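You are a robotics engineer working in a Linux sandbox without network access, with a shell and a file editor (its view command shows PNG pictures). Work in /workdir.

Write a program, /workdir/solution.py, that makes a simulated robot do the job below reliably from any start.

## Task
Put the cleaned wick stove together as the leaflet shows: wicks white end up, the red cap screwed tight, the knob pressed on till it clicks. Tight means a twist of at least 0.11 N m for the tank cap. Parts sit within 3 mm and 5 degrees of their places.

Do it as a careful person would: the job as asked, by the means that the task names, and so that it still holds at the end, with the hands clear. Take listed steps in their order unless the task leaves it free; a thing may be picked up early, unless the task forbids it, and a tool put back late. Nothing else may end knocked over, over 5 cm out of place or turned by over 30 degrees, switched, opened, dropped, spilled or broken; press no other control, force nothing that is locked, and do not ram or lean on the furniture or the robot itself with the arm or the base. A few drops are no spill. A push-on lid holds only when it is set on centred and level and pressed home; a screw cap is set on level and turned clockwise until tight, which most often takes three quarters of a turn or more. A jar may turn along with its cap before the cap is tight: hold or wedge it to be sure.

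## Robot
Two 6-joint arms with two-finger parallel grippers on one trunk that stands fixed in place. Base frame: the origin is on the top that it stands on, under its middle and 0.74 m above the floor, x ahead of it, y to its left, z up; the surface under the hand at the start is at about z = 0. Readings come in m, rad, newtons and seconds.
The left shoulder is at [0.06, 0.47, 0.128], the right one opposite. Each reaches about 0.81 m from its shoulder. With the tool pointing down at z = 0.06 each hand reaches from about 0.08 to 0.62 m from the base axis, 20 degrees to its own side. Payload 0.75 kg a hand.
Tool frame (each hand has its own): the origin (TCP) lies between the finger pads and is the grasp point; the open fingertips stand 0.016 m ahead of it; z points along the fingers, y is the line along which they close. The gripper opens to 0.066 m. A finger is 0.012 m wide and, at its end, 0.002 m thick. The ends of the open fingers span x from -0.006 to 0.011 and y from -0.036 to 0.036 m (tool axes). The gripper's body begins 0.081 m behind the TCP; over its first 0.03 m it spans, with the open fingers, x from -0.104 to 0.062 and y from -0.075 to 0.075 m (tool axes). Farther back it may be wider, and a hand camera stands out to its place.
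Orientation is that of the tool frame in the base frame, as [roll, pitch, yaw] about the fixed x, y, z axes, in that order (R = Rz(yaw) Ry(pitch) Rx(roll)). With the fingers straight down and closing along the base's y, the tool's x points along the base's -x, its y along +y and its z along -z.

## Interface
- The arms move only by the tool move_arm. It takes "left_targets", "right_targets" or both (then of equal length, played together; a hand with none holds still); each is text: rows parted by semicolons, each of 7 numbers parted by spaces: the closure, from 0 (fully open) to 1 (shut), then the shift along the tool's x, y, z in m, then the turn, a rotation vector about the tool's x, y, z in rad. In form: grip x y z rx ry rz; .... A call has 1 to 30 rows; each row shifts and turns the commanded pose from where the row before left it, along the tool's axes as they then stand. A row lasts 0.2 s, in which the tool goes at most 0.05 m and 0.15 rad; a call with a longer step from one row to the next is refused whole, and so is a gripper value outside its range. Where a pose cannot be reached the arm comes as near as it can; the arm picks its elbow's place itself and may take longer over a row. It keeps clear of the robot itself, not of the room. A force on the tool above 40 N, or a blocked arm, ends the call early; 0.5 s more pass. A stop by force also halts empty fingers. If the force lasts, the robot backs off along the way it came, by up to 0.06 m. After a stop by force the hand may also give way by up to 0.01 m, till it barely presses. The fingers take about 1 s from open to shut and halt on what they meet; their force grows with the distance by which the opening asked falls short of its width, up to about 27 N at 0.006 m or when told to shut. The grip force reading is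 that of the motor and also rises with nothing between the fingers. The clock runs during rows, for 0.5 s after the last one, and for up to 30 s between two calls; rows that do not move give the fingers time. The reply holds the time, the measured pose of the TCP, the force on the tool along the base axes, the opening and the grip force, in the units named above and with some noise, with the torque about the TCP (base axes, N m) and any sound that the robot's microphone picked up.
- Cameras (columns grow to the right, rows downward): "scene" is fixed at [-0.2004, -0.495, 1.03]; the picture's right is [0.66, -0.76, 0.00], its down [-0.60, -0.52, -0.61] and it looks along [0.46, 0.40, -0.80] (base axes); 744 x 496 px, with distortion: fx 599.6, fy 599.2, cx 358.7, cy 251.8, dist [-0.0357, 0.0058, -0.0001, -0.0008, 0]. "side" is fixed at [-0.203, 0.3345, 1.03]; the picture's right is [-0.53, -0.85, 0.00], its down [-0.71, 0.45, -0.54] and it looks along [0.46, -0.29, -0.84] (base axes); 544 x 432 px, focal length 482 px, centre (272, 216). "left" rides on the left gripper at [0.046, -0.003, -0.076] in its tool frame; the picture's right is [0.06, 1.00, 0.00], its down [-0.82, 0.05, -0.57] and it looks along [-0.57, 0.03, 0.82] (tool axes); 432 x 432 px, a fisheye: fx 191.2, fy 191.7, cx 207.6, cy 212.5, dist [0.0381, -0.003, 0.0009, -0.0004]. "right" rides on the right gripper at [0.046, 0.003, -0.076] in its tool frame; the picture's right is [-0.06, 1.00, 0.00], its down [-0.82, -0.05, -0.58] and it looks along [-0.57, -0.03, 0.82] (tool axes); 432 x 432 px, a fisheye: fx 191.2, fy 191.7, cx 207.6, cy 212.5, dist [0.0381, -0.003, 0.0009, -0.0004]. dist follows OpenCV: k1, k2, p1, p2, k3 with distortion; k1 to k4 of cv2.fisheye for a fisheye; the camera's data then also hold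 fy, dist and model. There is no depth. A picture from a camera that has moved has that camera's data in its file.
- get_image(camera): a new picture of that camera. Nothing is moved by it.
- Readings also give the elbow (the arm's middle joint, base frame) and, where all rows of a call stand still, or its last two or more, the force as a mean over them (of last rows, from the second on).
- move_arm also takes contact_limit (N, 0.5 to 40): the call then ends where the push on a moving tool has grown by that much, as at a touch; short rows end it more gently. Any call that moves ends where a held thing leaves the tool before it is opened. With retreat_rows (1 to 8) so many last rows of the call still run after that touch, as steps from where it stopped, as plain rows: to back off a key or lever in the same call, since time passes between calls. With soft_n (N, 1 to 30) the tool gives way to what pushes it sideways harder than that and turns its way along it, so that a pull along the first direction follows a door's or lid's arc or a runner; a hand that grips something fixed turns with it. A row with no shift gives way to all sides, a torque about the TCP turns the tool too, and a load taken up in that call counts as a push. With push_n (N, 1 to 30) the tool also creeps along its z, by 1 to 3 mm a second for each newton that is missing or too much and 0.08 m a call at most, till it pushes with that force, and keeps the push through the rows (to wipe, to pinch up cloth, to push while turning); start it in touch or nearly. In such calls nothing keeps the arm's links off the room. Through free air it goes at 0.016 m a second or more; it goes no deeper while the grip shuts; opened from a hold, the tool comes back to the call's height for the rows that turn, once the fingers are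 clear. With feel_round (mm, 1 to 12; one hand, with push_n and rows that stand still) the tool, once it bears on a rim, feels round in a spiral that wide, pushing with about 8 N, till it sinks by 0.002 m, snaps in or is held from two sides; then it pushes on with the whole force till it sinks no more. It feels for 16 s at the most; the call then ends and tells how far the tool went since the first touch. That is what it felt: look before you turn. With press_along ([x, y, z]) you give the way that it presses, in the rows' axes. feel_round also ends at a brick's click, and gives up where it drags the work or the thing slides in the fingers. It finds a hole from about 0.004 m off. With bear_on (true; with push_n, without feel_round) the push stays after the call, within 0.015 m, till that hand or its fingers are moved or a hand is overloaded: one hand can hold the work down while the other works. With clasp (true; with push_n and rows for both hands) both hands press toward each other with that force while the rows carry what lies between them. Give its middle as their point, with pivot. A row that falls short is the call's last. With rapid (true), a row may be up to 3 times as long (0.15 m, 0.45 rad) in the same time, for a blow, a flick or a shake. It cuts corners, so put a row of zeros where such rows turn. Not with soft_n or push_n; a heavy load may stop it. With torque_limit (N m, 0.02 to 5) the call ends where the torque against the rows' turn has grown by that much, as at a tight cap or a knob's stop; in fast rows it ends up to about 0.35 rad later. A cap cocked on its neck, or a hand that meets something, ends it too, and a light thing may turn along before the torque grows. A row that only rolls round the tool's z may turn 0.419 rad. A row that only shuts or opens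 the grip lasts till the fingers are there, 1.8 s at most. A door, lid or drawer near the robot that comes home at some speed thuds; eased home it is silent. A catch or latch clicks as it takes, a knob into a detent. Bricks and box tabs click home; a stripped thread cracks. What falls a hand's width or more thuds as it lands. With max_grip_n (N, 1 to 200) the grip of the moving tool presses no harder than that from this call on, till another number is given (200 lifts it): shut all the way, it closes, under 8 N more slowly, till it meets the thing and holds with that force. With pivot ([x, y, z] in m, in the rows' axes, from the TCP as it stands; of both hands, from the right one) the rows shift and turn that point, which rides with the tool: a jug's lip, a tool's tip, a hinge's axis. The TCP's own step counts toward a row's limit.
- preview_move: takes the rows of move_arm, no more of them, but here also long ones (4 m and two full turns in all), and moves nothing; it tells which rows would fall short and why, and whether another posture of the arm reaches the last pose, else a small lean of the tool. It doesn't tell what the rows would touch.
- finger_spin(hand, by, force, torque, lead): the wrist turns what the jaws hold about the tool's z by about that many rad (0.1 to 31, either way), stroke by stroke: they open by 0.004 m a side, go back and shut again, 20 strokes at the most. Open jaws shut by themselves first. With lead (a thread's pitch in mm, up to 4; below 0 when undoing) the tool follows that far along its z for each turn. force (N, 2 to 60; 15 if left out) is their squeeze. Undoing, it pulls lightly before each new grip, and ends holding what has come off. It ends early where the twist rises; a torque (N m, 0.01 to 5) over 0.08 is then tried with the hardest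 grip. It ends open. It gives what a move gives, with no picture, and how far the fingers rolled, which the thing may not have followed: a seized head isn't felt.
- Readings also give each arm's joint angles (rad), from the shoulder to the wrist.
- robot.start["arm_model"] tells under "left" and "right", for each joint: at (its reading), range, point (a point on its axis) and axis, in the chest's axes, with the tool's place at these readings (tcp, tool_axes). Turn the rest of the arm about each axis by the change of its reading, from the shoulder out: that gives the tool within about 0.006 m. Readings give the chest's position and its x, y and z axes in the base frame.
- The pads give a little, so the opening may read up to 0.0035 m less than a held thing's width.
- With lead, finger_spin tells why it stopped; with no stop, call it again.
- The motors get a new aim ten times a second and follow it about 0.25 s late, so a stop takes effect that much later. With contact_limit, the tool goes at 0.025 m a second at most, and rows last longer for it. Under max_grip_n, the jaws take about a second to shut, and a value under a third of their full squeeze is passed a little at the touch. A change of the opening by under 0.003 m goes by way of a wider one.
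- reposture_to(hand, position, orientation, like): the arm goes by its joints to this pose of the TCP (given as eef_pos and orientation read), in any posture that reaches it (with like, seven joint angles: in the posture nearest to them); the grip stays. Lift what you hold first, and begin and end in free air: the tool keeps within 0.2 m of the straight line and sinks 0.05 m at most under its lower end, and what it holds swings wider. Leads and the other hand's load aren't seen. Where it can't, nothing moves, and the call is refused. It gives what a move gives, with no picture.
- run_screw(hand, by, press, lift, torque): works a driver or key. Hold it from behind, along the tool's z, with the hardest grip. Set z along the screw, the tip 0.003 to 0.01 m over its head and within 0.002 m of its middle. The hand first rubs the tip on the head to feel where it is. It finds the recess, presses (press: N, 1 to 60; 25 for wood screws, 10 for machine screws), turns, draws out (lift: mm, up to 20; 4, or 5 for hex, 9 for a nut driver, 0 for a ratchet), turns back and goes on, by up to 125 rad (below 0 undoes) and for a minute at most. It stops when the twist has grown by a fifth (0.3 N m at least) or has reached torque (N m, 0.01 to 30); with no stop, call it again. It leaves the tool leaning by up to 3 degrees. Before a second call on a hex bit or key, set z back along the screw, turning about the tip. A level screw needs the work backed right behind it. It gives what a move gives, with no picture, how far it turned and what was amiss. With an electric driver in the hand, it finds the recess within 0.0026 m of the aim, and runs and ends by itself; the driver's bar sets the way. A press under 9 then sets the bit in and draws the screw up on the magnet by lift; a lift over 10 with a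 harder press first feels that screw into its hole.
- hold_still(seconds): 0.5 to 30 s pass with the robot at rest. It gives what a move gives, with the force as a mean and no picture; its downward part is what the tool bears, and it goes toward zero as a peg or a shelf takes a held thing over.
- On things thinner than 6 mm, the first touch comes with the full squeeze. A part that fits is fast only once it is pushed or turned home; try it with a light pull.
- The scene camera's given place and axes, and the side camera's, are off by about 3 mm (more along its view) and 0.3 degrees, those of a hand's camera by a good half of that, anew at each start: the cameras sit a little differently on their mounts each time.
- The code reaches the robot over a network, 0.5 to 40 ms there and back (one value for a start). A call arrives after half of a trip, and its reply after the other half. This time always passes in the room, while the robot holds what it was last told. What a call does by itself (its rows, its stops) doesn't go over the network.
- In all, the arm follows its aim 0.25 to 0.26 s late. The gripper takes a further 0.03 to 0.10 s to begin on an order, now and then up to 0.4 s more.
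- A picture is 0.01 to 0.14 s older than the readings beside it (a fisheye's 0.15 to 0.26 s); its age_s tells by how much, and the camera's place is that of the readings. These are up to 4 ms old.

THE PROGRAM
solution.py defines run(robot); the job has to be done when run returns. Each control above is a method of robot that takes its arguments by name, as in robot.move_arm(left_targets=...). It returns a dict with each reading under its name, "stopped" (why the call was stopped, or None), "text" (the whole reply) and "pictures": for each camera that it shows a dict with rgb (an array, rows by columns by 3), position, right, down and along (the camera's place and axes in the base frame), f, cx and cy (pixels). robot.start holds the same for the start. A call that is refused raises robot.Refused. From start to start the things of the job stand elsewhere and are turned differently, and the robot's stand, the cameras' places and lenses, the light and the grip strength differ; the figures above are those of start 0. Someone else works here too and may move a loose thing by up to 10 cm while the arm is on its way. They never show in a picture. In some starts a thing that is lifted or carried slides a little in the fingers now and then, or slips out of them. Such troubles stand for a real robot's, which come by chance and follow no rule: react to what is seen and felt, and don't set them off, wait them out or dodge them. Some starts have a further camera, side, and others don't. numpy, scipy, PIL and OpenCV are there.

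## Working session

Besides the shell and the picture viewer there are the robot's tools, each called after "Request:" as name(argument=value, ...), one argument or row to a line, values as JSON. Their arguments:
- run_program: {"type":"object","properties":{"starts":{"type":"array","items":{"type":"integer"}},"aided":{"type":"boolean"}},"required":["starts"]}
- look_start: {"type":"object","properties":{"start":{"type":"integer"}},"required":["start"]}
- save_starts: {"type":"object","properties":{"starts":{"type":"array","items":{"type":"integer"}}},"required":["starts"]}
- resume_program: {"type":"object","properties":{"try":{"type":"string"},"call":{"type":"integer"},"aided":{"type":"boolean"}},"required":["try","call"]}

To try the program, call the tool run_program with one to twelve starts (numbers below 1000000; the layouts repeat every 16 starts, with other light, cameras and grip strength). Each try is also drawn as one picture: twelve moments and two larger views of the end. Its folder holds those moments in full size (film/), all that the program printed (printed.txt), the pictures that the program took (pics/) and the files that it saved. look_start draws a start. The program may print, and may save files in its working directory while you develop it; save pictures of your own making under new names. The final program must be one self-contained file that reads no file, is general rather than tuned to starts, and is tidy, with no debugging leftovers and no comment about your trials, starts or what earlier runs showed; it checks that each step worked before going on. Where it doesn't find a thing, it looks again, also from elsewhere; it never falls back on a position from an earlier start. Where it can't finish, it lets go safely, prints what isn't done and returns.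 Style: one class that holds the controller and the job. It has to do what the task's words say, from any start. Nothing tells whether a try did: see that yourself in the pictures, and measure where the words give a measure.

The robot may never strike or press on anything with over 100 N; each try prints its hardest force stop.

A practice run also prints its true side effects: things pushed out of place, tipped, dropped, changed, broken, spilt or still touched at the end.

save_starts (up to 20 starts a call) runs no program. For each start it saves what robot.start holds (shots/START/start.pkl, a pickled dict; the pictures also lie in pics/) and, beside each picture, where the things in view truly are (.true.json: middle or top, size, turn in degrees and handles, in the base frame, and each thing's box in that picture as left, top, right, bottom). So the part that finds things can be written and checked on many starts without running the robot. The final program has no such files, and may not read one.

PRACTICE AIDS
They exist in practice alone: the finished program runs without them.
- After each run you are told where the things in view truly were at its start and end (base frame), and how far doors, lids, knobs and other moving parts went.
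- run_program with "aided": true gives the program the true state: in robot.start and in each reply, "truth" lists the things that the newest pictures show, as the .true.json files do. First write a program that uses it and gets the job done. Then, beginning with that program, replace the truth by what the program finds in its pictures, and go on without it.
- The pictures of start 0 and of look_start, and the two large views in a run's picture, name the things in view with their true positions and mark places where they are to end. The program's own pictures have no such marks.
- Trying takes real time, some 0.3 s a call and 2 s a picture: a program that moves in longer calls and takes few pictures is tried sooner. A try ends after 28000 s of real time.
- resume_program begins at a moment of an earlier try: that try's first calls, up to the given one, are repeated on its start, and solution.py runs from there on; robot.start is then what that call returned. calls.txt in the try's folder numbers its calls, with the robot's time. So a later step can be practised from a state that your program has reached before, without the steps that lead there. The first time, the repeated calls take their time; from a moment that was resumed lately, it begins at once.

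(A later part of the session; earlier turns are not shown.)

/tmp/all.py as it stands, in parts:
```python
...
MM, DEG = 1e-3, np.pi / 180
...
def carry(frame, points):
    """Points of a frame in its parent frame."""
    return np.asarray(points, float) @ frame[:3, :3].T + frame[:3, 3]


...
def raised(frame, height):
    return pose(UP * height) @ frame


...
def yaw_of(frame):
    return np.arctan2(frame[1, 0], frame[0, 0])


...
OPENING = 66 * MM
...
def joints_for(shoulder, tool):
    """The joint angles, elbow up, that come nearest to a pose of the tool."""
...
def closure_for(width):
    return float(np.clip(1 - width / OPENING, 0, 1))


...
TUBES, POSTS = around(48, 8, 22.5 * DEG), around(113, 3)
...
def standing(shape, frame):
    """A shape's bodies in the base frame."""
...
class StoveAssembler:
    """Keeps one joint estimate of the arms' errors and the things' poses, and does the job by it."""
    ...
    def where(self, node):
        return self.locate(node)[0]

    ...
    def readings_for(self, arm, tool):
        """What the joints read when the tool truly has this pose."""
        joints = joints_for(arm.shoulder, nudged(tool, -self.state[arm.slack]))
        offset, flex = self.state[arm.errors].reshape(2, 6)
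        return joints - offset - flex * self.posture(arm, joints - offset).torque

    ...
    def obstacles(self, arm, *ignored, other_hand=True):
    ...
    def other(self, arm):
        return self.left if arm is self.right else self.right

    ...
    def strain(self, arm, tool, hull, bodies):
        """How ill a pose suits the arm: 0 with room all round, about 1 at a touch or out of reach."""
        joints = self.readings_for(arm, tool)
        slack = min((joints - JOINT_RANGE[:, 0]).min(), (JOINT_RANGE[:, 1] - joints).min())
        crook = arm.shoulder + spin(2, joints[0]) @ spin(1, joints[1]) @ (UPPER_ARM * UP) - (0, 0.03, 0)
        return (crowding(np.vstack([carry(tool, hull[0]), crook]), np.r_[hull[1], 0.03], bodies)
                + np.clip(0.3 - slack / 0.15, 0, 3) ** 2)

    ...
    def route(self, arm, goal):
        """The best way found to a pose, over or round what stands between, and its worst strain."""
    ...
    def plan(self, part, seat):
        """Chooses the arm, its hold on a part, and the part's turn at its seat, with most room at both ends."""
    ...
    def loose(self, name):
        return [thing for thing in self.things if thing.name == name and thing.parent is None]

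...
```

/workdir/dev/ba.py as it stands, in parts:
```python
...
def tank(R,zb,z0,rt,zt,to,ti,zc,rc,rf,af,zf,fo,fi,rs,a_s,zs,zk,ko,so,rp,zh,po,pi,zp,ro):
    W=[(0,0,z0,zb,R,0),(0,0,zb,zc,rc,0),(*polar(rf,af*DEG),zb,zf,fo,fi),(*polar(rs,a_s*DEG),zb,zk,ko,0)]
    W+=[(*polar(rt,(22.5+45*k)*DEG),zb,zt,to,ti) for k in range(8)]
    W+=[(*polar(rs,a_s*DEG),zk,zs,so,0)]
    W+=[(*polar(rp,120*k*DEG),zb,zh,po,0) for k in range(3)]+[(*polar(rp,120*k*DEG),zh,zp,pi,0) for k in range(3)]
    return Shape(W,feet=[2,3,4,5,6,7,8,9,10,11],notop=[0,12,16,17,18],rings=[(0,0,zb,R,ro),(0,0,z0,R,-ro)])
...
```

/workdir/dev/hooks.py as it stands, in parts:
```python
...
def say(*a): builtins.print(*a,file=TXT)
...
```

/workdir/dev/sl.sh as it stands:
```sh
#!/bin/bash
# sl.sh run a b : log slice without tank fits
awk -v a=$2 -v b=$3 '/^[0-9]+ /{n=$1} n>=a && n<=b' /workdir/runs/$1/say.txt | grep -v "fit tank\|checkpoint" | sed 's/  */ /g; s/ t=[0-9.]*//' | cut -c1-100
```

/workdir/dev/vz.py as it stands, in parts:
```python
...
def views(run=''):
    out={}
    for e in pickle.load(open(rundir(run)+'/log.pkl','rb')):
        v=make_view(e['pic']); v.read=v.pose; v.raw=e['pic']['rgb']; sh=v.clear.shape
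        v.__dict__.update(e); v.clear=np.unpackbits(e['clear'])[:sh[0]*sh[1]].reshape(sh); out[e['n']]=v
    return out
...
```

```bash
cd /workdir && ls runs/018_start42 | head -40; sed -n 274,282p runs/018_start42/calls.txt | cut -c1-300; cat dev/tplan.py; cat dev/offline.py
```

```text
calls.txt
ck_1015.pkl
ck_1164.pkl
ck_1312.pkl
ck_135.pkl
ck_276.pkl
ck_421.pkl
ck_51.pkl
ck_565.pkl
ck_713.pkl
ck_868.pkl
ck_90.pkl
film
film.png
log.pkl
pics
printed.txt
say.txt
solution.py
274 409.1 s hold_still
275 409.1 s get_image
276 410.5 s move_arm
277 412.1 s move_arm
278 419.0 s move_arm
279 420.0 s hold_still
280 420.1 s get_image
281 421.0 s move_arm
282 422.1 s move_arm
from offline import *
for i in map(int,sys.argv[1:]):
    s=world(i); o=[]
    for name,K in PARTS.items():
        for S in sorted(K['seats'],key=lambda S:-length((s.where(s.tank)@S)[:3,3]-s.left.shoulder)):
            if not s.loose(name): o.append('?'); continue
            t=min(s.loose(name),key=lambda one:length(s.misfit(one,S)[:3])); p=s.plan(t,S)
            if p.cost==np.inf: o.append(name+' NONE'); continue
            o.append(f'{name[:2]}{p.arm.name[0].upper()}{p.tilt/DEG:.0f}:{p.cost:.1f}'); s.attach(t,s.tank,p.seat,spread(0,0,0,0))
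    print(i,*o)
from vz import *
import json,time
exec(open('/workdir/dev/hooks.py').read().split('class Spy')[0])
exec(open('/workdir/dev/s_cal.py').read())
def world(i):
    st=pickle.load(open(f'/workdir/shots/{i}/start.pkl','rb')); s=StoveAssembler(SimpleNamespace(start=st))
    s.tank=s.new_node(None,upright(.335,-.075,0),spread(.005,0,0,.02),name='tank',**TANK); s.things.append(s.tank)
    seed(s,truth(i)); s.unseen=0; return s
def truth(i):
    T={}
    for f in glob.glob(f'/workdir/shots/{i}/pics/*.true.json'):
        for t in json.load(open(f))['things']: T[t['name'],tuple(t['centre'])]=t
    return list(T.values())
if __name__=='__main__':
  for i in map(int,sys.argv[1:]):
    s=world(i)
    for name,K in PARTS.items():
        parts=sorted([t for t in s.things if t.name==name],key=lambda t:s.where(t)[1,3])
        seats=sorted(K['seats'],key=lambda S:-length((s.where(s.tank)@S)[:3,3]-s.left.shoulder))
        for t,S in zip(parts,seats):
            t0=time.time(); p=s.plan(t,S)
            if p.cost==np.inf: print(name,'NONE'); continue
            a=s.where(t)@p.hold; b=s.where(s.tank)@p.seat@p.hold; B=s.obstacles(p.arm,t,other_hand=False)
            f=lambda T:f"{T[:3,3]/MM} yaw {stance_of(p.arm.shoulder,T)[3]/DEG:.0f}"
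            print(i,name,p.arm.name,f'cost {p.cost:.2f} tilt {p.tilt/DEG:.0f}',f(a),'%.2f'%s.strain(p.arm,a,s.hull(t.width+.016),B),f(b),'%.2f'%s.strain(p.arm,raised(b,t.short),s.hull(t.width+.008),B),f'{time.time()-t0:.1f}s')
            s.attach(t,s.tank,p.seat,spread(0,0,0,0))
```

```bash
cd /workdir/dev && cat vz.py; cat > r42.py <<'E'
from vz import *
np.set_printoptions(suppress=True,linewidth=200,precision=1)
n,d=pickle.load(open('/workdir/runs/018_start42/ck_276.pkl','rb'))
s=StoveAssembler.__new__(StoveAssembler); s.__dict__.update(d)
part=s.loose('ring')[0]; p=s.plan(part,part.seats[0]); arm=p.arm
arm.closure=closure_for(part.width+16*MM)
goal=raised(s.where(part)@p.hold,part.height-part.grip+26*MM)
poses,w=s.route(arm,goal)
hull=s.hull(max(arm.width,(1-arm.closure)*OPENING),np.zeros((0,3)))
B=standing(s.tank.shape,s.where(s.tank))
def gaps(points,bodies):
    x,y,foot,top,radius,bore=bodies.T
    out=np.hypot(points[:,:1]-x,points[:,1:2]-y); across=out-radius; along=np.maximum(points[:,2:]-top,foot-points[:,2:])
    return np.where((across>0)&(along>0),np.hypot(across,along),np.maximum(across,along))
print(s.where(s.tank)[:3,3]/MM, carry(s.where(s.tank),[(x/1e3,y/1e3,0) for x,y in POSTS])/MM)
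for T in [s.where(arm)]+poses:
    g=gaps(carry(T,hull[0]),B); i,j=np.unravel_index(g.argmin(),g.shape)
    print(T[:3,3]/MM,f'{yaw_of(T)/DEG:.0f}',T[:3,2],'%.2f'%s.strain(arm,T,hull,s.obstacles(arm)),'%.1f'%(g.min()/MM),hull[0][i]/MM,B[j]/MM,joints_for(arm.shoulder,T))
E
python3 r42.py
```

```text
import sys,glob,os,pickle; sys.path.insert(0,'/workdir/dev')
SRC=''.join(open(f).read() for f in sorted(glob.glob('/workdir/src/*.py'))); open('/tmp/all.py','w').write(SRC); exec(compile(SRC,'/tmp/all.py','exec'))
np.set_printoptions(suppress=True,linewidth=200,precision=2)
import exp_base
def oldpics(run):
    d=glob.glob(f'/workdir/runs/{run}')[0]
    L=pickle.load(open(d+'/log.pkl','rb'))
    names=[os.path.basename(f)[:3] for f in sorted(glob.glob(d+'/pics/*.png')) if not os.path.basename(f).startswith('000')]
    out={}
    for n,e in zip(names,[e for e in L if 'cam' in e]):
        p=e['r']['pictures'][e['cam']]
        v=make_view(p); v.raw=p['rgb']; v.name=h=e['cam']; v.tag=e['tag']
        if h in('left','right'):
            l=e['last']; v.tool=pose(l[h+'_eef_pos'],Rotation.from_euler('xyz',l[h+'_orientation']).as_matrix()); v.q=exp_base.q6(h,l[h+'_joint angles']); v.w=l[h+'_gripper_width']; v.last=l
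        out[n]=v
    return out
def draw(view,items,k=3,box=None,others=(),label='',size=None):
    pts=[]
    for i,(shape,frame) in enumerate(items):
        pr=edge_probes(view,shape,frame,list(others)+items[:i]+items[i+1:],2)
        if pr is None: continue
        w=(pr.strength*np.exp(-.5*(pr.offsets/.7)**2)).max(1)
        pts+=list(zip(pr.pixels,w))
    H,W=view.clear.shape
    if box is None:
        a=np.array([p for p,w in pts]) if pts else np.array([[0,0],[W,H]]); c=(a.min(0)+a.max(0))/2; r=min(max((a.max(0)-a.min(0)).max()/2+10,30),min(H,W)//2-1)
        c=np.clip(c,r,[W-r,H-r]); box=[int(c[0]-r),int(c[1]-r)]; box+=[box[0]+int(2*r),box[1]+int(2*r)]
    if size: k=size/(box[2]-box[0])
    im=cv2.resize(np.ascontiguousarray(view.raw[box[1]:box[3],box[0]:box[2],::-1]),None,fx=k,fy=k,interpolation=cv2.INTER_CUBIC)
    im=(255*(im/255.)**.7).astype(np.uint8)
    for p,w in pts:
        q=((p-box[:2]+.5)*k-.5)*16
        cv2.circle(im,(int(q[0]),int(q[1])),12,(0,255,0) if w>.25 else (255,0,255),-1,cv2.LINE_AA,4)
    cv2.putText(im,label,(3,14),0,.5,(0,255,255))
    return im
def sheet(ims,cols,out='/workdir/v/a.png'):
    H=max(i.shape[0] for i in ims); W=max(i.shape[1] for i in ims)
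    ims=[np.pad(i,((0,H-i.shape[0]),(0,W-i.shape[1]),(0,0))) for i in ims]
    while len(ims)%cols: ims.append(0*ims[0])
    cv2.imwrite(out,np.vstack([np.hstack(ims[i:i+cols]) for i in range(0,len(ims),cols)]))
def rundir(run=''):
    return sorted(glob.glob(f'/workdir/runs/*{run}'))[-1]
def views(run=''):
    out={}
    for e in pickle.load(open(rundir(run)+'/log.pkl','rb')):
        v=make_view(e['pic']); v.read=v.pose; v.raw=e['pic']['rgb']; sh=v.clear.shape
        v.__dict__.update(e); v.clear=np.unpackbits(e['clear'])[:sh[0]*sh[1]].reshape(sh); out[e['n']]=v
    return out
def shp(n): return TANK['shape'] if n=='tank' else PARTS[n]['shape'] if n in PARTS else make_shape(filling(17,0,22,[(0,0)]),circle(7,22))
def show(v,only=None,size=600,full=False,fit=False,plain=False):
    T=[(n,v.pose@f) for n,g,f,s in v.fits if n!='fingers'] if fit else v.things
    it=[(shp(n),f) for n,f in T if only is None or n in only]; ot=[(shp(n),f) for n,f in v.things if only is not None and n not in only]
    return draw(v,[] if plain else it,others=ot,size=size,box=[0,0,v.raw.shape[1],v.raw.shape[0]] if full is True else full or None,label=f'{v.n} {v.name} {v.tag}')
[333.6 -74.5  -0. ] [[ 446.6  -72.1   -0. ]
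 [ 275.    22.2    0. ]
 [ 279.2 -173.5   -0. ]]
[ 234.5 -107.8  128.7] -64 [ 0.1 -0.1 -1. ] 0.30 18.5 [ 11.9 -30.4   3.7] [289.7 -93.8  62.  119.7   8.3   6.4] [ 1.2  0.3  1.6 -0.1  1.4 -0.8]
[ 234.5 -107.8  152.7] -64 [ 0.1 -0.1 -1. ] 0.26 28.7 [  9.5 -25.7  16. ] [289.7 -93.8  62.  119.7   8.3   6.4] [ 1.2  0.2  1.5 -0.1  1.5 -0.8]
[ 234.5 -107.8  176.7] -64 [ 0.1 -0.1 -1. ] 0.08 47.1 [ -1.  -25.7  16. ] [289.7 -93.8  62.  119.7   8.3   6.4] [ 1.2  0.2  1.5 -0.1  1.6 -0.8]
[ 234.5 -107.8  200.7] -64 [ 0.1 -0.1 -1. ] 0.00 59.8 [ 11.9 -25.    3.7] [ 279.2 -173.5   62.   200.     7.6    0. ] [ 1.2  0.2  1.4 -0.1  1.6 -0.8]
[ 234.5 -107.8  224.7] -64 [ 0.1 -0.1 -1. ] 0.00 61.0 [  9.5 -24.   16. ] [ 279.2 -173.5   62.   200.     7.6    0. ] [ 1.2  0.2  1.3 -0.1  1.7 -0.8]
[ 234.5 -107.8  248.7] -64 [ 0.1 -0.1 -1. ] 0.00 67.0 [  9.5 -24.   16. ] [ 279.2 -173.5  200.   214.     3.8    0. ] [ 1.2  0.2  1.2 -0.1  1.8 -0.9]
[ 253.  -132.1  254.2] -71 [ 0.1 -0.1 -1. ] 0.00 42.9 [  9.5 -24.   16. ] [ 279.2 -173.5  200.   214.     3.8    0. ] [ 1.1  0.2  1.3 -0.1  1.8 -0.8]
[ 268.8 -157.3  258.9] -78 [ 0.  -0.1 -1. ] 0.00 34.0 [  9.5 -24.   16. ] [ 279.2 -173.5  200.   214.     3.8    0. ] [ 1.   0.1  1.3 -0.1  1.8 -0.8]
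[ 281.8 -183.2  263. ] -85 [ 0.  -0.1 -1. ] 0.00 38.7 [-1. 24. 16.] [ 279.2 -173.5  200.   214.     3.8    0. ] [ 1.   0.1  1.4 -0.1  1.8 -0.7]
[ 292.1 -209.5  266.4] -91 [ 0.  -0.1 -1. ] 0.00 49.5 [-1. 24. 16.] [ 279.2 -173.5  200.   214.     3.8    0. ] [ 0.9  0.   1.4 -0.1  1.8 -0.7]
[ 299.8 -235.8  269. ] -98 [ 0.  -0.1 -1. ] 0.00 67.8 [-1.  25.7 16. ] [ 279.2 -173.5  200.   214.     3.8    0. ] [ 0.8 -0.   1.5 -0.1  1.8 -0.6]
[ 304.8 -261.9  270.9] -105 [ 0.  -0.1 -1. ] 0.00 88.5 [-1.  25.7 16. ] [ 279.2 -173.5  200.   214.     3.8    0. ] [ 0.7 -0.1  1.5 -0.1  1.8 -0.6]
[ 307.3 -287.6  272. ] -111 [-0.  -0.1 -1. ] 0.00 108.4 [-5.5 30.4  3.7] [ 279.2 -173.5  200.   214.     3.8    0. ] [ 0.7 -0.1  1.6 -0.1  1.8 -0.5]
[ 307.3 -312.5  272.4] -118 [-0.  -0.1 -1. ] 0.00 127.4 [-10.   35.1  -8.7] [ 279.2 -173.5  200.   214.     3.8    0. ] [ 0.6 -0.2  1.6 -0.1  1.7 -0.5]
[ 305.2 -336.5  272. ] -125 [-0.  -0.1 -1. ] 0.00 145.4 [-14.5  39.9 -21. ] [ 279.2 -173.5  200.   214.     3.8    0. ] [ 0.5 -0.2  1.7 -0.1  1.7 -0.4]
[ 300.9 -359.4  270.9] -131 [-0.  -0.1 -1. ] 0.00 162.4 [-19.   44.6 -33.3] [ 279.2 -173.5  200.   214.     3.8    0. ] [ 0.5 -0.3  1.7 -0.   1.7 -0.4]
[ 294.8 -380.8  269. ] -138 [-0. -0. -1.] 0.00 178.5 [-19.   44.6 -33.3] [ 279.2 -173.5  200.   214.     3.8    0. ] [ 0.4 -0.3  1.8 -0.   1.7 -0.3]
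[ 287.  -400.8  266.4] -145 [-0. -0. -1.] 0.00 193.7 [-23.5  49.4 -45.7] [ 279.2 -173.5  200.   214.     3.8    0. ] [ 0.3 -0.4  1.8 -0.   1.7 -0.3]
[ 277.7 -419.2  263.1] -151 [-0. -0. -1.] 0.00 208.2 [-28.   54.2 -58. ] [ 279.2 -173.5  200.   214.     3.8    0. ] [ 0.2 -0.4  1.9 -0.   1.7 -0.3]
[ 267.2 -435.9  259. ] -158 [-0. -0. -1.] 0.00 219.3 [-22.  75. -81.] [ 279.2 -173.5  200.   214.     3.8    0. ] [ 0.2 -0.5  1.9 -0.   1.7 -0.2]
[ 255.7 -450.7  254.2] -165 [-0. -0. -1.] 0.00 229.9 [-22.  75. -81.] [ 279.2 -173.5  200.   214.     3.8    0. ] [ 0.1 -0.5  2.  -0.   1.7 -0.2]
[ 243.5 -463.8  248.7] -172 [-0. -0. -1.] 0.00 240.2 [-22.  75. -81.] [ 279.2 -173.5  200.   214.     3.8    0. ] [ 0.  -0.6  2.  -0.   1.7 -0.1]
[ 243.5 -463.8  225.1] -172 [-0. -0. -1.] 0.00 229.7 [-22.  75. -81.] [ 279.2 -173.5  200.   214.     3.8    0. ] [ 0.  -0.6  2.1 -0.   1.6 -0.1]
[ 243.5 -463.8  201.5] -172 [-0. -0. -1.] 0.00 221.4 [-22.  75. -81.] [ 279.2 -173.5  200.   214.     3.8    0. ] [ 0.  -0.6  2.2 -0.   1.5 -0.1]
[ 243.5 -463.8  177.9] -172 [-0. -0. -1.] 0.00 214.9 [-22.  75. -81.] [ 279.2 -173.5   62.   200.     7.6    0. ] [ 0.  -0.6  2.3 -0.   1.5 -0.1]
[ 243.5 -463.8  154.3] -172 [-0. -0. -1.] 0.00 209.7 [-22.  75. -81.] [ 279.2 -173.5   62.   200.     7.6    0. ] [ 0.  -0.6  2.3 -0.   1.4 -0.1]
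[ 243.5 -463.8  130.7] -172 [-0. -0. -1.] 0.00 207.0 [-22.  75. -81.] [ 279.2 -173.5   62.   200.     7.6    0. ] [ 0.  -0.5  2.4 -0.   1.3 -0.1]
[ 243.5 -463.8  107.1] -172 [-0. -0. -1.] 0.00 206.7 [-22.  75. -81.] [ 279.2 -173.5   62.   200.     7.6    0. ] [ 0.  -0.5  2.5 -0.   1.2 -0.1]
[ 243.5 -463.8   83.5] -172 [-0. -0. -1.] 0.00 206.7 [ -22.   75. -106.] [ 279.2 -173.5   62.   200.     7.6    0. ] [ 0.  -0.5  2.5 -0.   1.1 -0.1]
```

View /workdir/runs/018_start42/film.png

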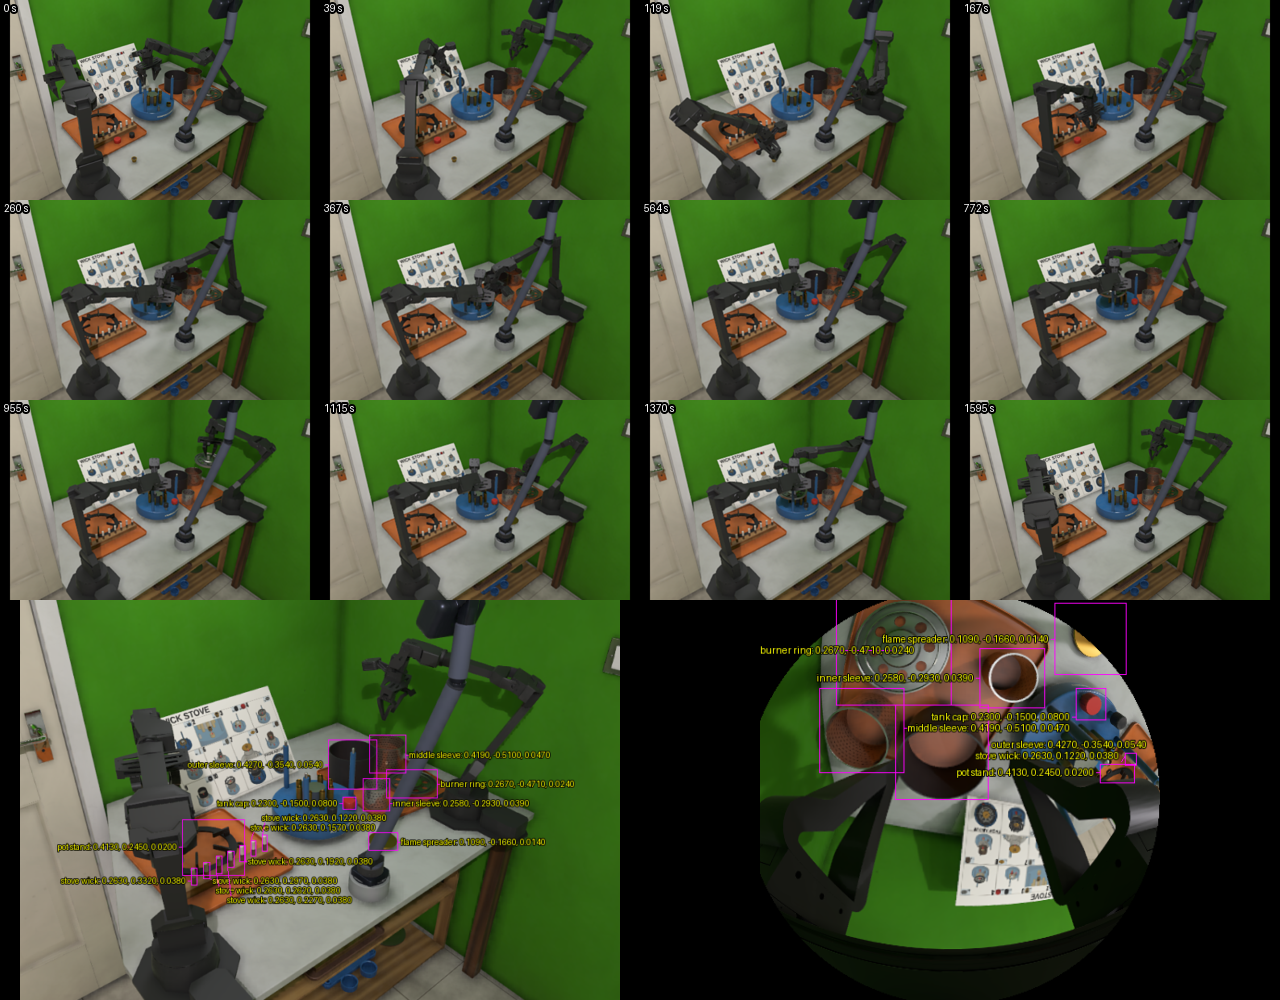

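```bash
cd /workdir/dev && python3 - <<'E'
src=open('r42.py').read().replace("arm.closure=","V=views('018_start42'); s.left.joints=V[296].q\narm.closure=")
exec(src)
E
```

```text
[333.6 -74.5  -0. ] [[ 446.6  -72.1   -0. ]
 [ 275.    22.2    0. ]
 [ 279.2 -173.5   -0. ]]
[ 234.5 -107.8  128.7] -64 [ 0.1 -0.1 -1. ] 4.33 18.5 [ 11.9 -30.4   3.7] [289.7 -93.8  62.  119.7   8.3   6.4] [ 1.2  0.3  1.6 -0.1  1.4 -0.8]
[ 230.6 -120.7  134.3] -70 [ 0.1 -0.1 -1. ] 2.34 22.0 [ 62.  -9. -70.] [ 279.2 -173.5  200.   214.     3.8    0. ] [ 1.2  0.2  1.6 -0.1  1.4 -0.7]
[ 226.5 -133.9  139.3] -76 [ 0.1 -0.1 -1. ] 0.82 21.9 [ 30.  -39.2 -46. ] [ 279.2 -173.5   62.   200.     7.6    0. ] [ 1.2  0.2  1.7 -0.1  1.4 -0.6]
[ 222.3 -147.3  143.6] -82 [ 0.1 -0.1 -1. ] 0.88 6.2 [ 30.  -49.1 -46. ] [ 279.2 -173.5   62.   200.     7.6    0. ] [ 1.2  0.1  1.7 -0.1  1.4 -0.5]
[ 218.1 -160.9  147.3] -88 [ 0.1 -0.1 -1. ] 0.83 7.8 [ 21.6 -49.4 -45.7] [ 279.2 -173.5   62.   200.     7.6    0. ] [ 1.2  0.1  1.8 -0.1  1.4 -0.4]
[ 213.8 -174.6  150.3] -93 [ 0.1 -0.2 -1. ] 0.27 13.8 [ -1.  -49.4 -45.7] [ 279.2 -173.5   62.   200.     7.6    0. ] [ 1.2  0.   1.8 -0.2  1.4 -0.3]
[ 209.5 -188.5  152.6] -99 [ 0.1 -0.2 -1. ] 0.13 16.3 [-23.5 -49.4 -45.7] [ 279.2 -173.5   62.   200.     7.6    0. ] [ 1.2 -0.   1.9 -0.2  1.4 -0.2]
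[ 205.2 -202.5  154.3] -105 [ 0.1 -0.2 -1. ] 0.03 18.6 [-28.  -54.2 -58. ] [ 279.2 -173.5  200.   214.     3.8    0. ] [ 1.2 -0.1  1.9 -0.2  1.4 -0.1]
[ 200.9 -216.6  155.2] -110 [ 0.1 -0.2 -1. ] 0.00 32.4 [-28.  -54.2 -58. ] [ 279.2 -173.5  200.   214.     3.8    0. ] [ 1.2 -0.1  2.  -0.2  1.4 -0. ]
[ 196.5 -230.7  155.5] -116 [ 0.1 -0.2 -1. ] 0.00 50.6 [-28.  -54.2 -58. ] [ 279.2 -173.5   62.   200.     7.6    0. ] [ 1.2 -0.2  2.  -0.2  1.4  0.1]
[ 214.  -251.6  150. ] -121 [ 0.1 -0.2 -1. ] 0.00 31.5 [ -88.  -22. -100.] [ 279.2 -173.5  200.   214.     3.8    0. ] [ 1.1 -0.2  2.1 -0.2  1.4  0.1]
[ 228.7 -273.5  144.4] -126 [ 0.1 -0.2 -1. ] 0.01 19.7 [-104.     7.3 -100. ] [ 279.2 -173.5  200.   214.     3.8    0. ] [ 1.  -0.2  2.1 -0.2  1.3  0.1]
[ 240.5 -296.2  138.7] -131 [ 0.1 -0.1 -1. ] 0.02 18.8 [-104.   22. -100.] [ 279.2 -173.5  200.   214.     3.8    0. ] [ 0.9 -0.3  2.2 -0.1  1.3  0. ]
[ 249.4 -319.1  132.8] -136 [ 0.  -0.1 -1. ] 0.00 48.7 [-104.   22. -100.] [ 279.2 -173.5  200.   214.     3.8    0. ] [ 0.8 -0.3  2.2 -0.1  1.3  0. ]
[ 255.6 -342.1  126.9] -141 [ 0.  -0.1 -1. ] 0.00 79.8 [-104.   22. -100.] [ 279.2 -173.5   62.   200.     7.6    0. ] [ 0.7 -0.3  2.2 -0.1  1.3  0. ]
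[ 259.2 -364.7  120.8] -146 [ 0.  -0.1 -1. ] 0.00 110.0 [-22.   75.  -93.5] [ 279.2 -173.5   62.   200.     7.6    0. ] [ 0.6 -0.3  2.3 -0.1  1.2 -0. ]
[ 260.3 -386.7  114.6] -151 [-0.  -0.1 -1. ] 0.00 127.6 [ -22.   75. -106.] [ 279.2 -173.5   62.   200.     7.6    0. ] [ 0.5 -0.4  2.3 -0.1  1.2 -0. ]
[ 259.  -407.8  108.3] -156 [-0.  -0.1 -1. ] 0.00 146.9 [ -22.   75. -106.] [ 279.2 -173.5   62.   200.     7.6    0. ] [ 0.3 -0.4  2.4 -0.1  1.2 -0.1]
[ 255.7 -427.8  101.9] -161 [-0. -0. -1.] 0.00 167.0 [ -22.   75. -106.] [ 279.2 -173.5   62.   200.     7.6    0. ] [ 0.2 -0.4  2.4 -0.   1.2 -0.1]
[ 250.4 -446.5   95.3] -166 [-0. -0. -1.] 0.00 187.1 [ -22.   75. -106.] [ 279.2 -173.5   62.   200.     7.6    0. ] [ 0.1 -0.5  2.5 -0.   1.1 -0.1]
[ 243.5 -463.8   88.7] -172 [-0. -0. -1.] 0.00 206.7 [ -22.   75. -106.] [ 279.2 -173.5   62.   200.     7.6    0. ] [ 0.  -0.5  2.5 -0.   1.1 -0.1]
[ 243.5 -463.8   83.5] -172 [-0. -0. -1.] 0.00 206.7 [ -22.   75. -106.] [ 279.2 -173.5   62.   200.     7.6    0. ] [ 0.  -0.5  2.5 -0.   1.1 -0.1]
```

```bash
cd /workdir && for d in runs/017_* runs/018_*; do awk -v d=${d#runs/} '/=====/{t=$3} / travel /{ if ($NF>0.1) printf "%s %s %s %s %s %s; ", d, $1, t, $3, $(NF-2), $NF }' $d/say.txt; done | fold -w 200; echo; cat runs/018_*/say.txt | grep -c " travel "; python3 - <<'E'
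import re,glob,collections,numpy as np
# tank support in the helper's views during the joint inspect, by part
S=collections.defaultdict(list)
for f in glob.glob('/workdir/runs/018_*/say.txt'):
    if '42' in f: continue
    arm=None
    for l in open(f):
        w=l.split()
        if '=====' in l: arm=w[3]; tag=w[2]
        elif ' look ' in l: cam=w[2]; first=True
        elif 'fit tank' in l and arm and cam!=arm and first: S[tag].append((float(w[2][2:]),int(w[3][2:]))); first=False
for k,v in S.items(): v=np.array(v); print(k,len(v),np.percentile(v[:,0],[0,10,50]),np.percentile(v[:,1],[0,50]))
E
```

```text
017_start14 298 ring right 1.0s 0.39; 017_start14 817 outer right 0.9s 0.16; 017_start34 281 ring right 0.7s 0.36; 017_start34 331 wick left 0.1s 0.13; 017_start34 765 outer right 0.8s 0.16; 018_start
35 281 ring right 0.3s 0.14; 018_start35 643 inner left 0.2s 0.21; 018_start35 770 outer right 0.7s 0.17; 018_start36 307 ring right 0.3s 0.18; 018_start36 447 wick left 0.4s 0.19; 018_start37 278 rin
g right 0.9s 0.47; 018_start37 645 inner left 0.1s 0.17; 018_start37 853 stand left 0.5s 0.17; 018_start38 266 ring right 0.6s 0.26; 018_start39 267 ring right 0.9s 0.51; 018_start39 781 outer right 0
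.7s 0.15; 018_start40 278 ring right 0.4s 0.40; 018_start40 626 inner left 0.1s 0.14; 018_start40 750 outer right 0.9s 0.13; 018_start41 263 ring right 0.5s 0.13; 018_start41 396 wick left 0.5s 0.20; 
018_start41 475 wick left 0.6s 0.23; 018_start41 726 middle right 1.2s 0.18; 018_start41 765 outer right 0.8s 0.20; 018_start42 277 ring right 1.0s 0.75; 018_start42 393 ring right 0.4s 0.13; 018_star
t42 412 ring right 0.3s 0.37; 018_start42 537 ring right 0.4s 0.20; 018_start42 556 ring right 0.3s 0.38; 018_start42 684 ring right 0.3s 0.18; 018_start42 704 ring right 0.2s 0.37; 018_start42 859 ri
ng right 0.3s 0.37; 018_start42 989 ring right 0.3s 0.12; 018_start42 1006 ring right 0.3s 0.36; 018_start42 1155 ring right 0.3s 0.37; 018_start42 1303 ring right 0.3s 0.40; 018_start42 1467 ring rig
ht 0.5s 0.40; 018_start43 270 ring right 0.2s 0.16; 018_start43 736 middle right 0.7s 0.15; 018_start43 776 outer right 0.7s 0.12; 018_start44 273 ring right 0.5s 0.16; 018_start44 666 spreader right 
2.0s 0.37; 018_start44 679 spreader right 1.3s 0.52; 018_start45 272 ring right 0.9s 0.63; 018_start45 400 wick left 0.8s 0.36; 018_start47 658 inner left 0.2s 0.15; 018_start47 698 spreader right 1.7
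s 0.55; 018_start47 709 spreader right 1.9s 0.70; 
950
strainer 23 [0.61  0.622 0.69 ] [439. 469.]
knob 22 [0.55  0.562 0.625] [507. 542.]
cap 77 [0.57 0.6  0.68] [292. 368.]
ring 22 [0.5  0.55 0.63] [363. 449.]
wick 179 [0.48  0.528 0.59 ] [414. 479.]
inner 22 [0.42  0.49  0.575] [364. 397.]
spreader 22 [0.53  0.552 0.59 ] [340.  359.5]
middle 22 [0.51 0.57 0.63] [283.  301.5]
outer 22 [0.58  0.62  0.665] [302.  311.5]
stand 22 [0.54  0.571 0.64 ] [146. 168.]
```

```bash
cd /workdir/dev && ./sl.sh 018_start47 696 712 | grep -v "fit\|look"; ./sl.sh 018_start44 664 682 | grep -v "fit\|look"; ls ../runs/018_start47/ck_6*; cat > rr.py <<'E'
from vz import *
# rr.py run ck lookcall : replay the route to a part with the other arm as at a look
np.set_printoptions(suppress=True,linewidth=200,precision=1)
n,d=pickle.load(open(f'/workdir/runs/{sys.argv[1]}/ck_{sys.argv[2]}.pkl','rb'))
s=StoveAssembler.__new__(StoveAssembler); s.__dict__.update(d)
part=s.loose(sys.argv[3])[0]; p=s.plan(part,part.seats[0]); arm=p.arm
V=views(sys.argv[1]); s.other(arm).joints=next(v.q for k,v in V.items() if k>n and v.name!=arm.name)
arm.closure=closure_for(part.width+16*MM)
goal=raised(s.where(part)@p.hold,part.height-part.grip+26*MM)
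poses,w=s.route(arm,goal)
hull=s.hull(max(arm.width,(1-arm.closure)*OPENING),np.zeros((0,3)))
B=s.obstacles(arm)
def gaps(points,bodies):
    x,y,foot,top,radius,bore=bodies.T
    out=np.hypot(points[:,:1]-x,points[:,1:2]-y); across=out-radius; along=np.maximum(points[:,2:]-top,foot-points[:,2:])
    return np.where((across>0)&(along>0),np.hypot(across,along),np.maximum(across,along))
for T in [s.where(arm)]+poses:
    g=gaps(carry(T,hull[0]),B); i,j=np.unravel_index(g.argmin(),g.shape); st=s.strain(arm,T,hull,B)
    if st>.1: print(T[:3,3]/MM,'%.2f'%st,'%.1f'%(g.min()/MM),hull[0][i]/MM,B[j]/MM,s.readings_for(arm,T).round(2).tolist())
E
python3 rr.py 018_start47 697 spreader
```

```text
697 at inner [0.1 1.0 0.1] [0.1 0.2 0.0] F [-3.4 -4.2 -2.3]
697 SEATED inner [0.0 0.0 0.0] [0.0 0.0 -0.0]
697 ===== spreader right tilt 0 cost 0.21 [77.1 -244.0 1.7]
697 travel left [194.6 32.2 309.2] 3 poses 0.0s worst 0.00
698 travel right [77.1 -240.0 68.2] 20 poses 1.7s worst 0.55
702 settle 0 . [0.3 0.1 0.4] [0.3 0.1 0.4]
705 settle 0 . [0.2 0.4 1.0] [0.2 0.4 1.0]
709 inhand spreader w=16.8 s=0.67 [-0.8 -0.1 -1.6] [0.0 -0.4 -0.3]
709 travel right [334.6 -75.2 238.4] 23 poses 1.9s worst 0.70
712 inhand spreader w=16.8 s=0.57 [0.6 -0.1 -2.0] [0.2 -1.8 -0.2]
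712 at spreader [-0.9 -1.6 32.9] [1.1 -0.4 0.2] F [-4.3 -4.9 -3.8]
665 at inner [0.8 1.2 0.2] [0.1 0.2 0.0] F [-3.3 -3.7 -2.5]
665 SEATED inner [0.0 0.0 0.0] [0.0 0.0 0.0]
665 ===== spreader right tilt 0 cost 0.20 [190.1 -339.6 1.6]
665 travel left [195.2 30.1 309.2] 3 poses 0.0s worst 0.00
666 travel right [192.9 -336.8 68.1] 20 poses 2.0s worst 0.37
671 settle 1 . [-1.4 0.7 -1.2] [0.5 0.0 1.4]
675 settle 1 . [-1.0 0.9 1.4] [-0.2 -0.6 0.4]
679 inhand spreader w=16.8 s=0.61 [1.1 -0.2 1.1] [0.2 -1.9 0.8]
679 travel right [336.1 -75.2 240.9] 19 poses 1.3s worst 0.52
682 inhand spreader w=16.8 s=0.58 [1.0 -0.1 0.9] [0.2 -1.5 0.8]
682 at spreader [-0.8 -0.1 34.2] [-0.5 0.4 -0.0] F [-3.9 -5.7 -4.0]
../runs/018_start47/ck_617.pkl
../runs/018_start47/ck_658.pkl
../runs/018_start47/ck_697.pkl
[  77.1 -240.   178. ] 0.55 117.8 [ 62.   9. -70.] [  60. -470.    0.  170.   80.    0.] [1.5, -0.4, 2.14, -0.0, 1.41, -0.05]
[  77.1 -240.   156. ] 0.35 104.5 [ 62.   9. -70.] [  60. -470.    0.  170.   80.    0.] [1.5, -0.39, 2.2, -0.0, 1.33, -0.05]
[  77.1 -240.   134.1] 0.15 90.3 [ -1.  -16.3  16. ] [  77.1 -244.    12.    28.2    8.1    0. ] [1.5, -0.36, 2.26, -0.0, 1.25, -0.05]
```

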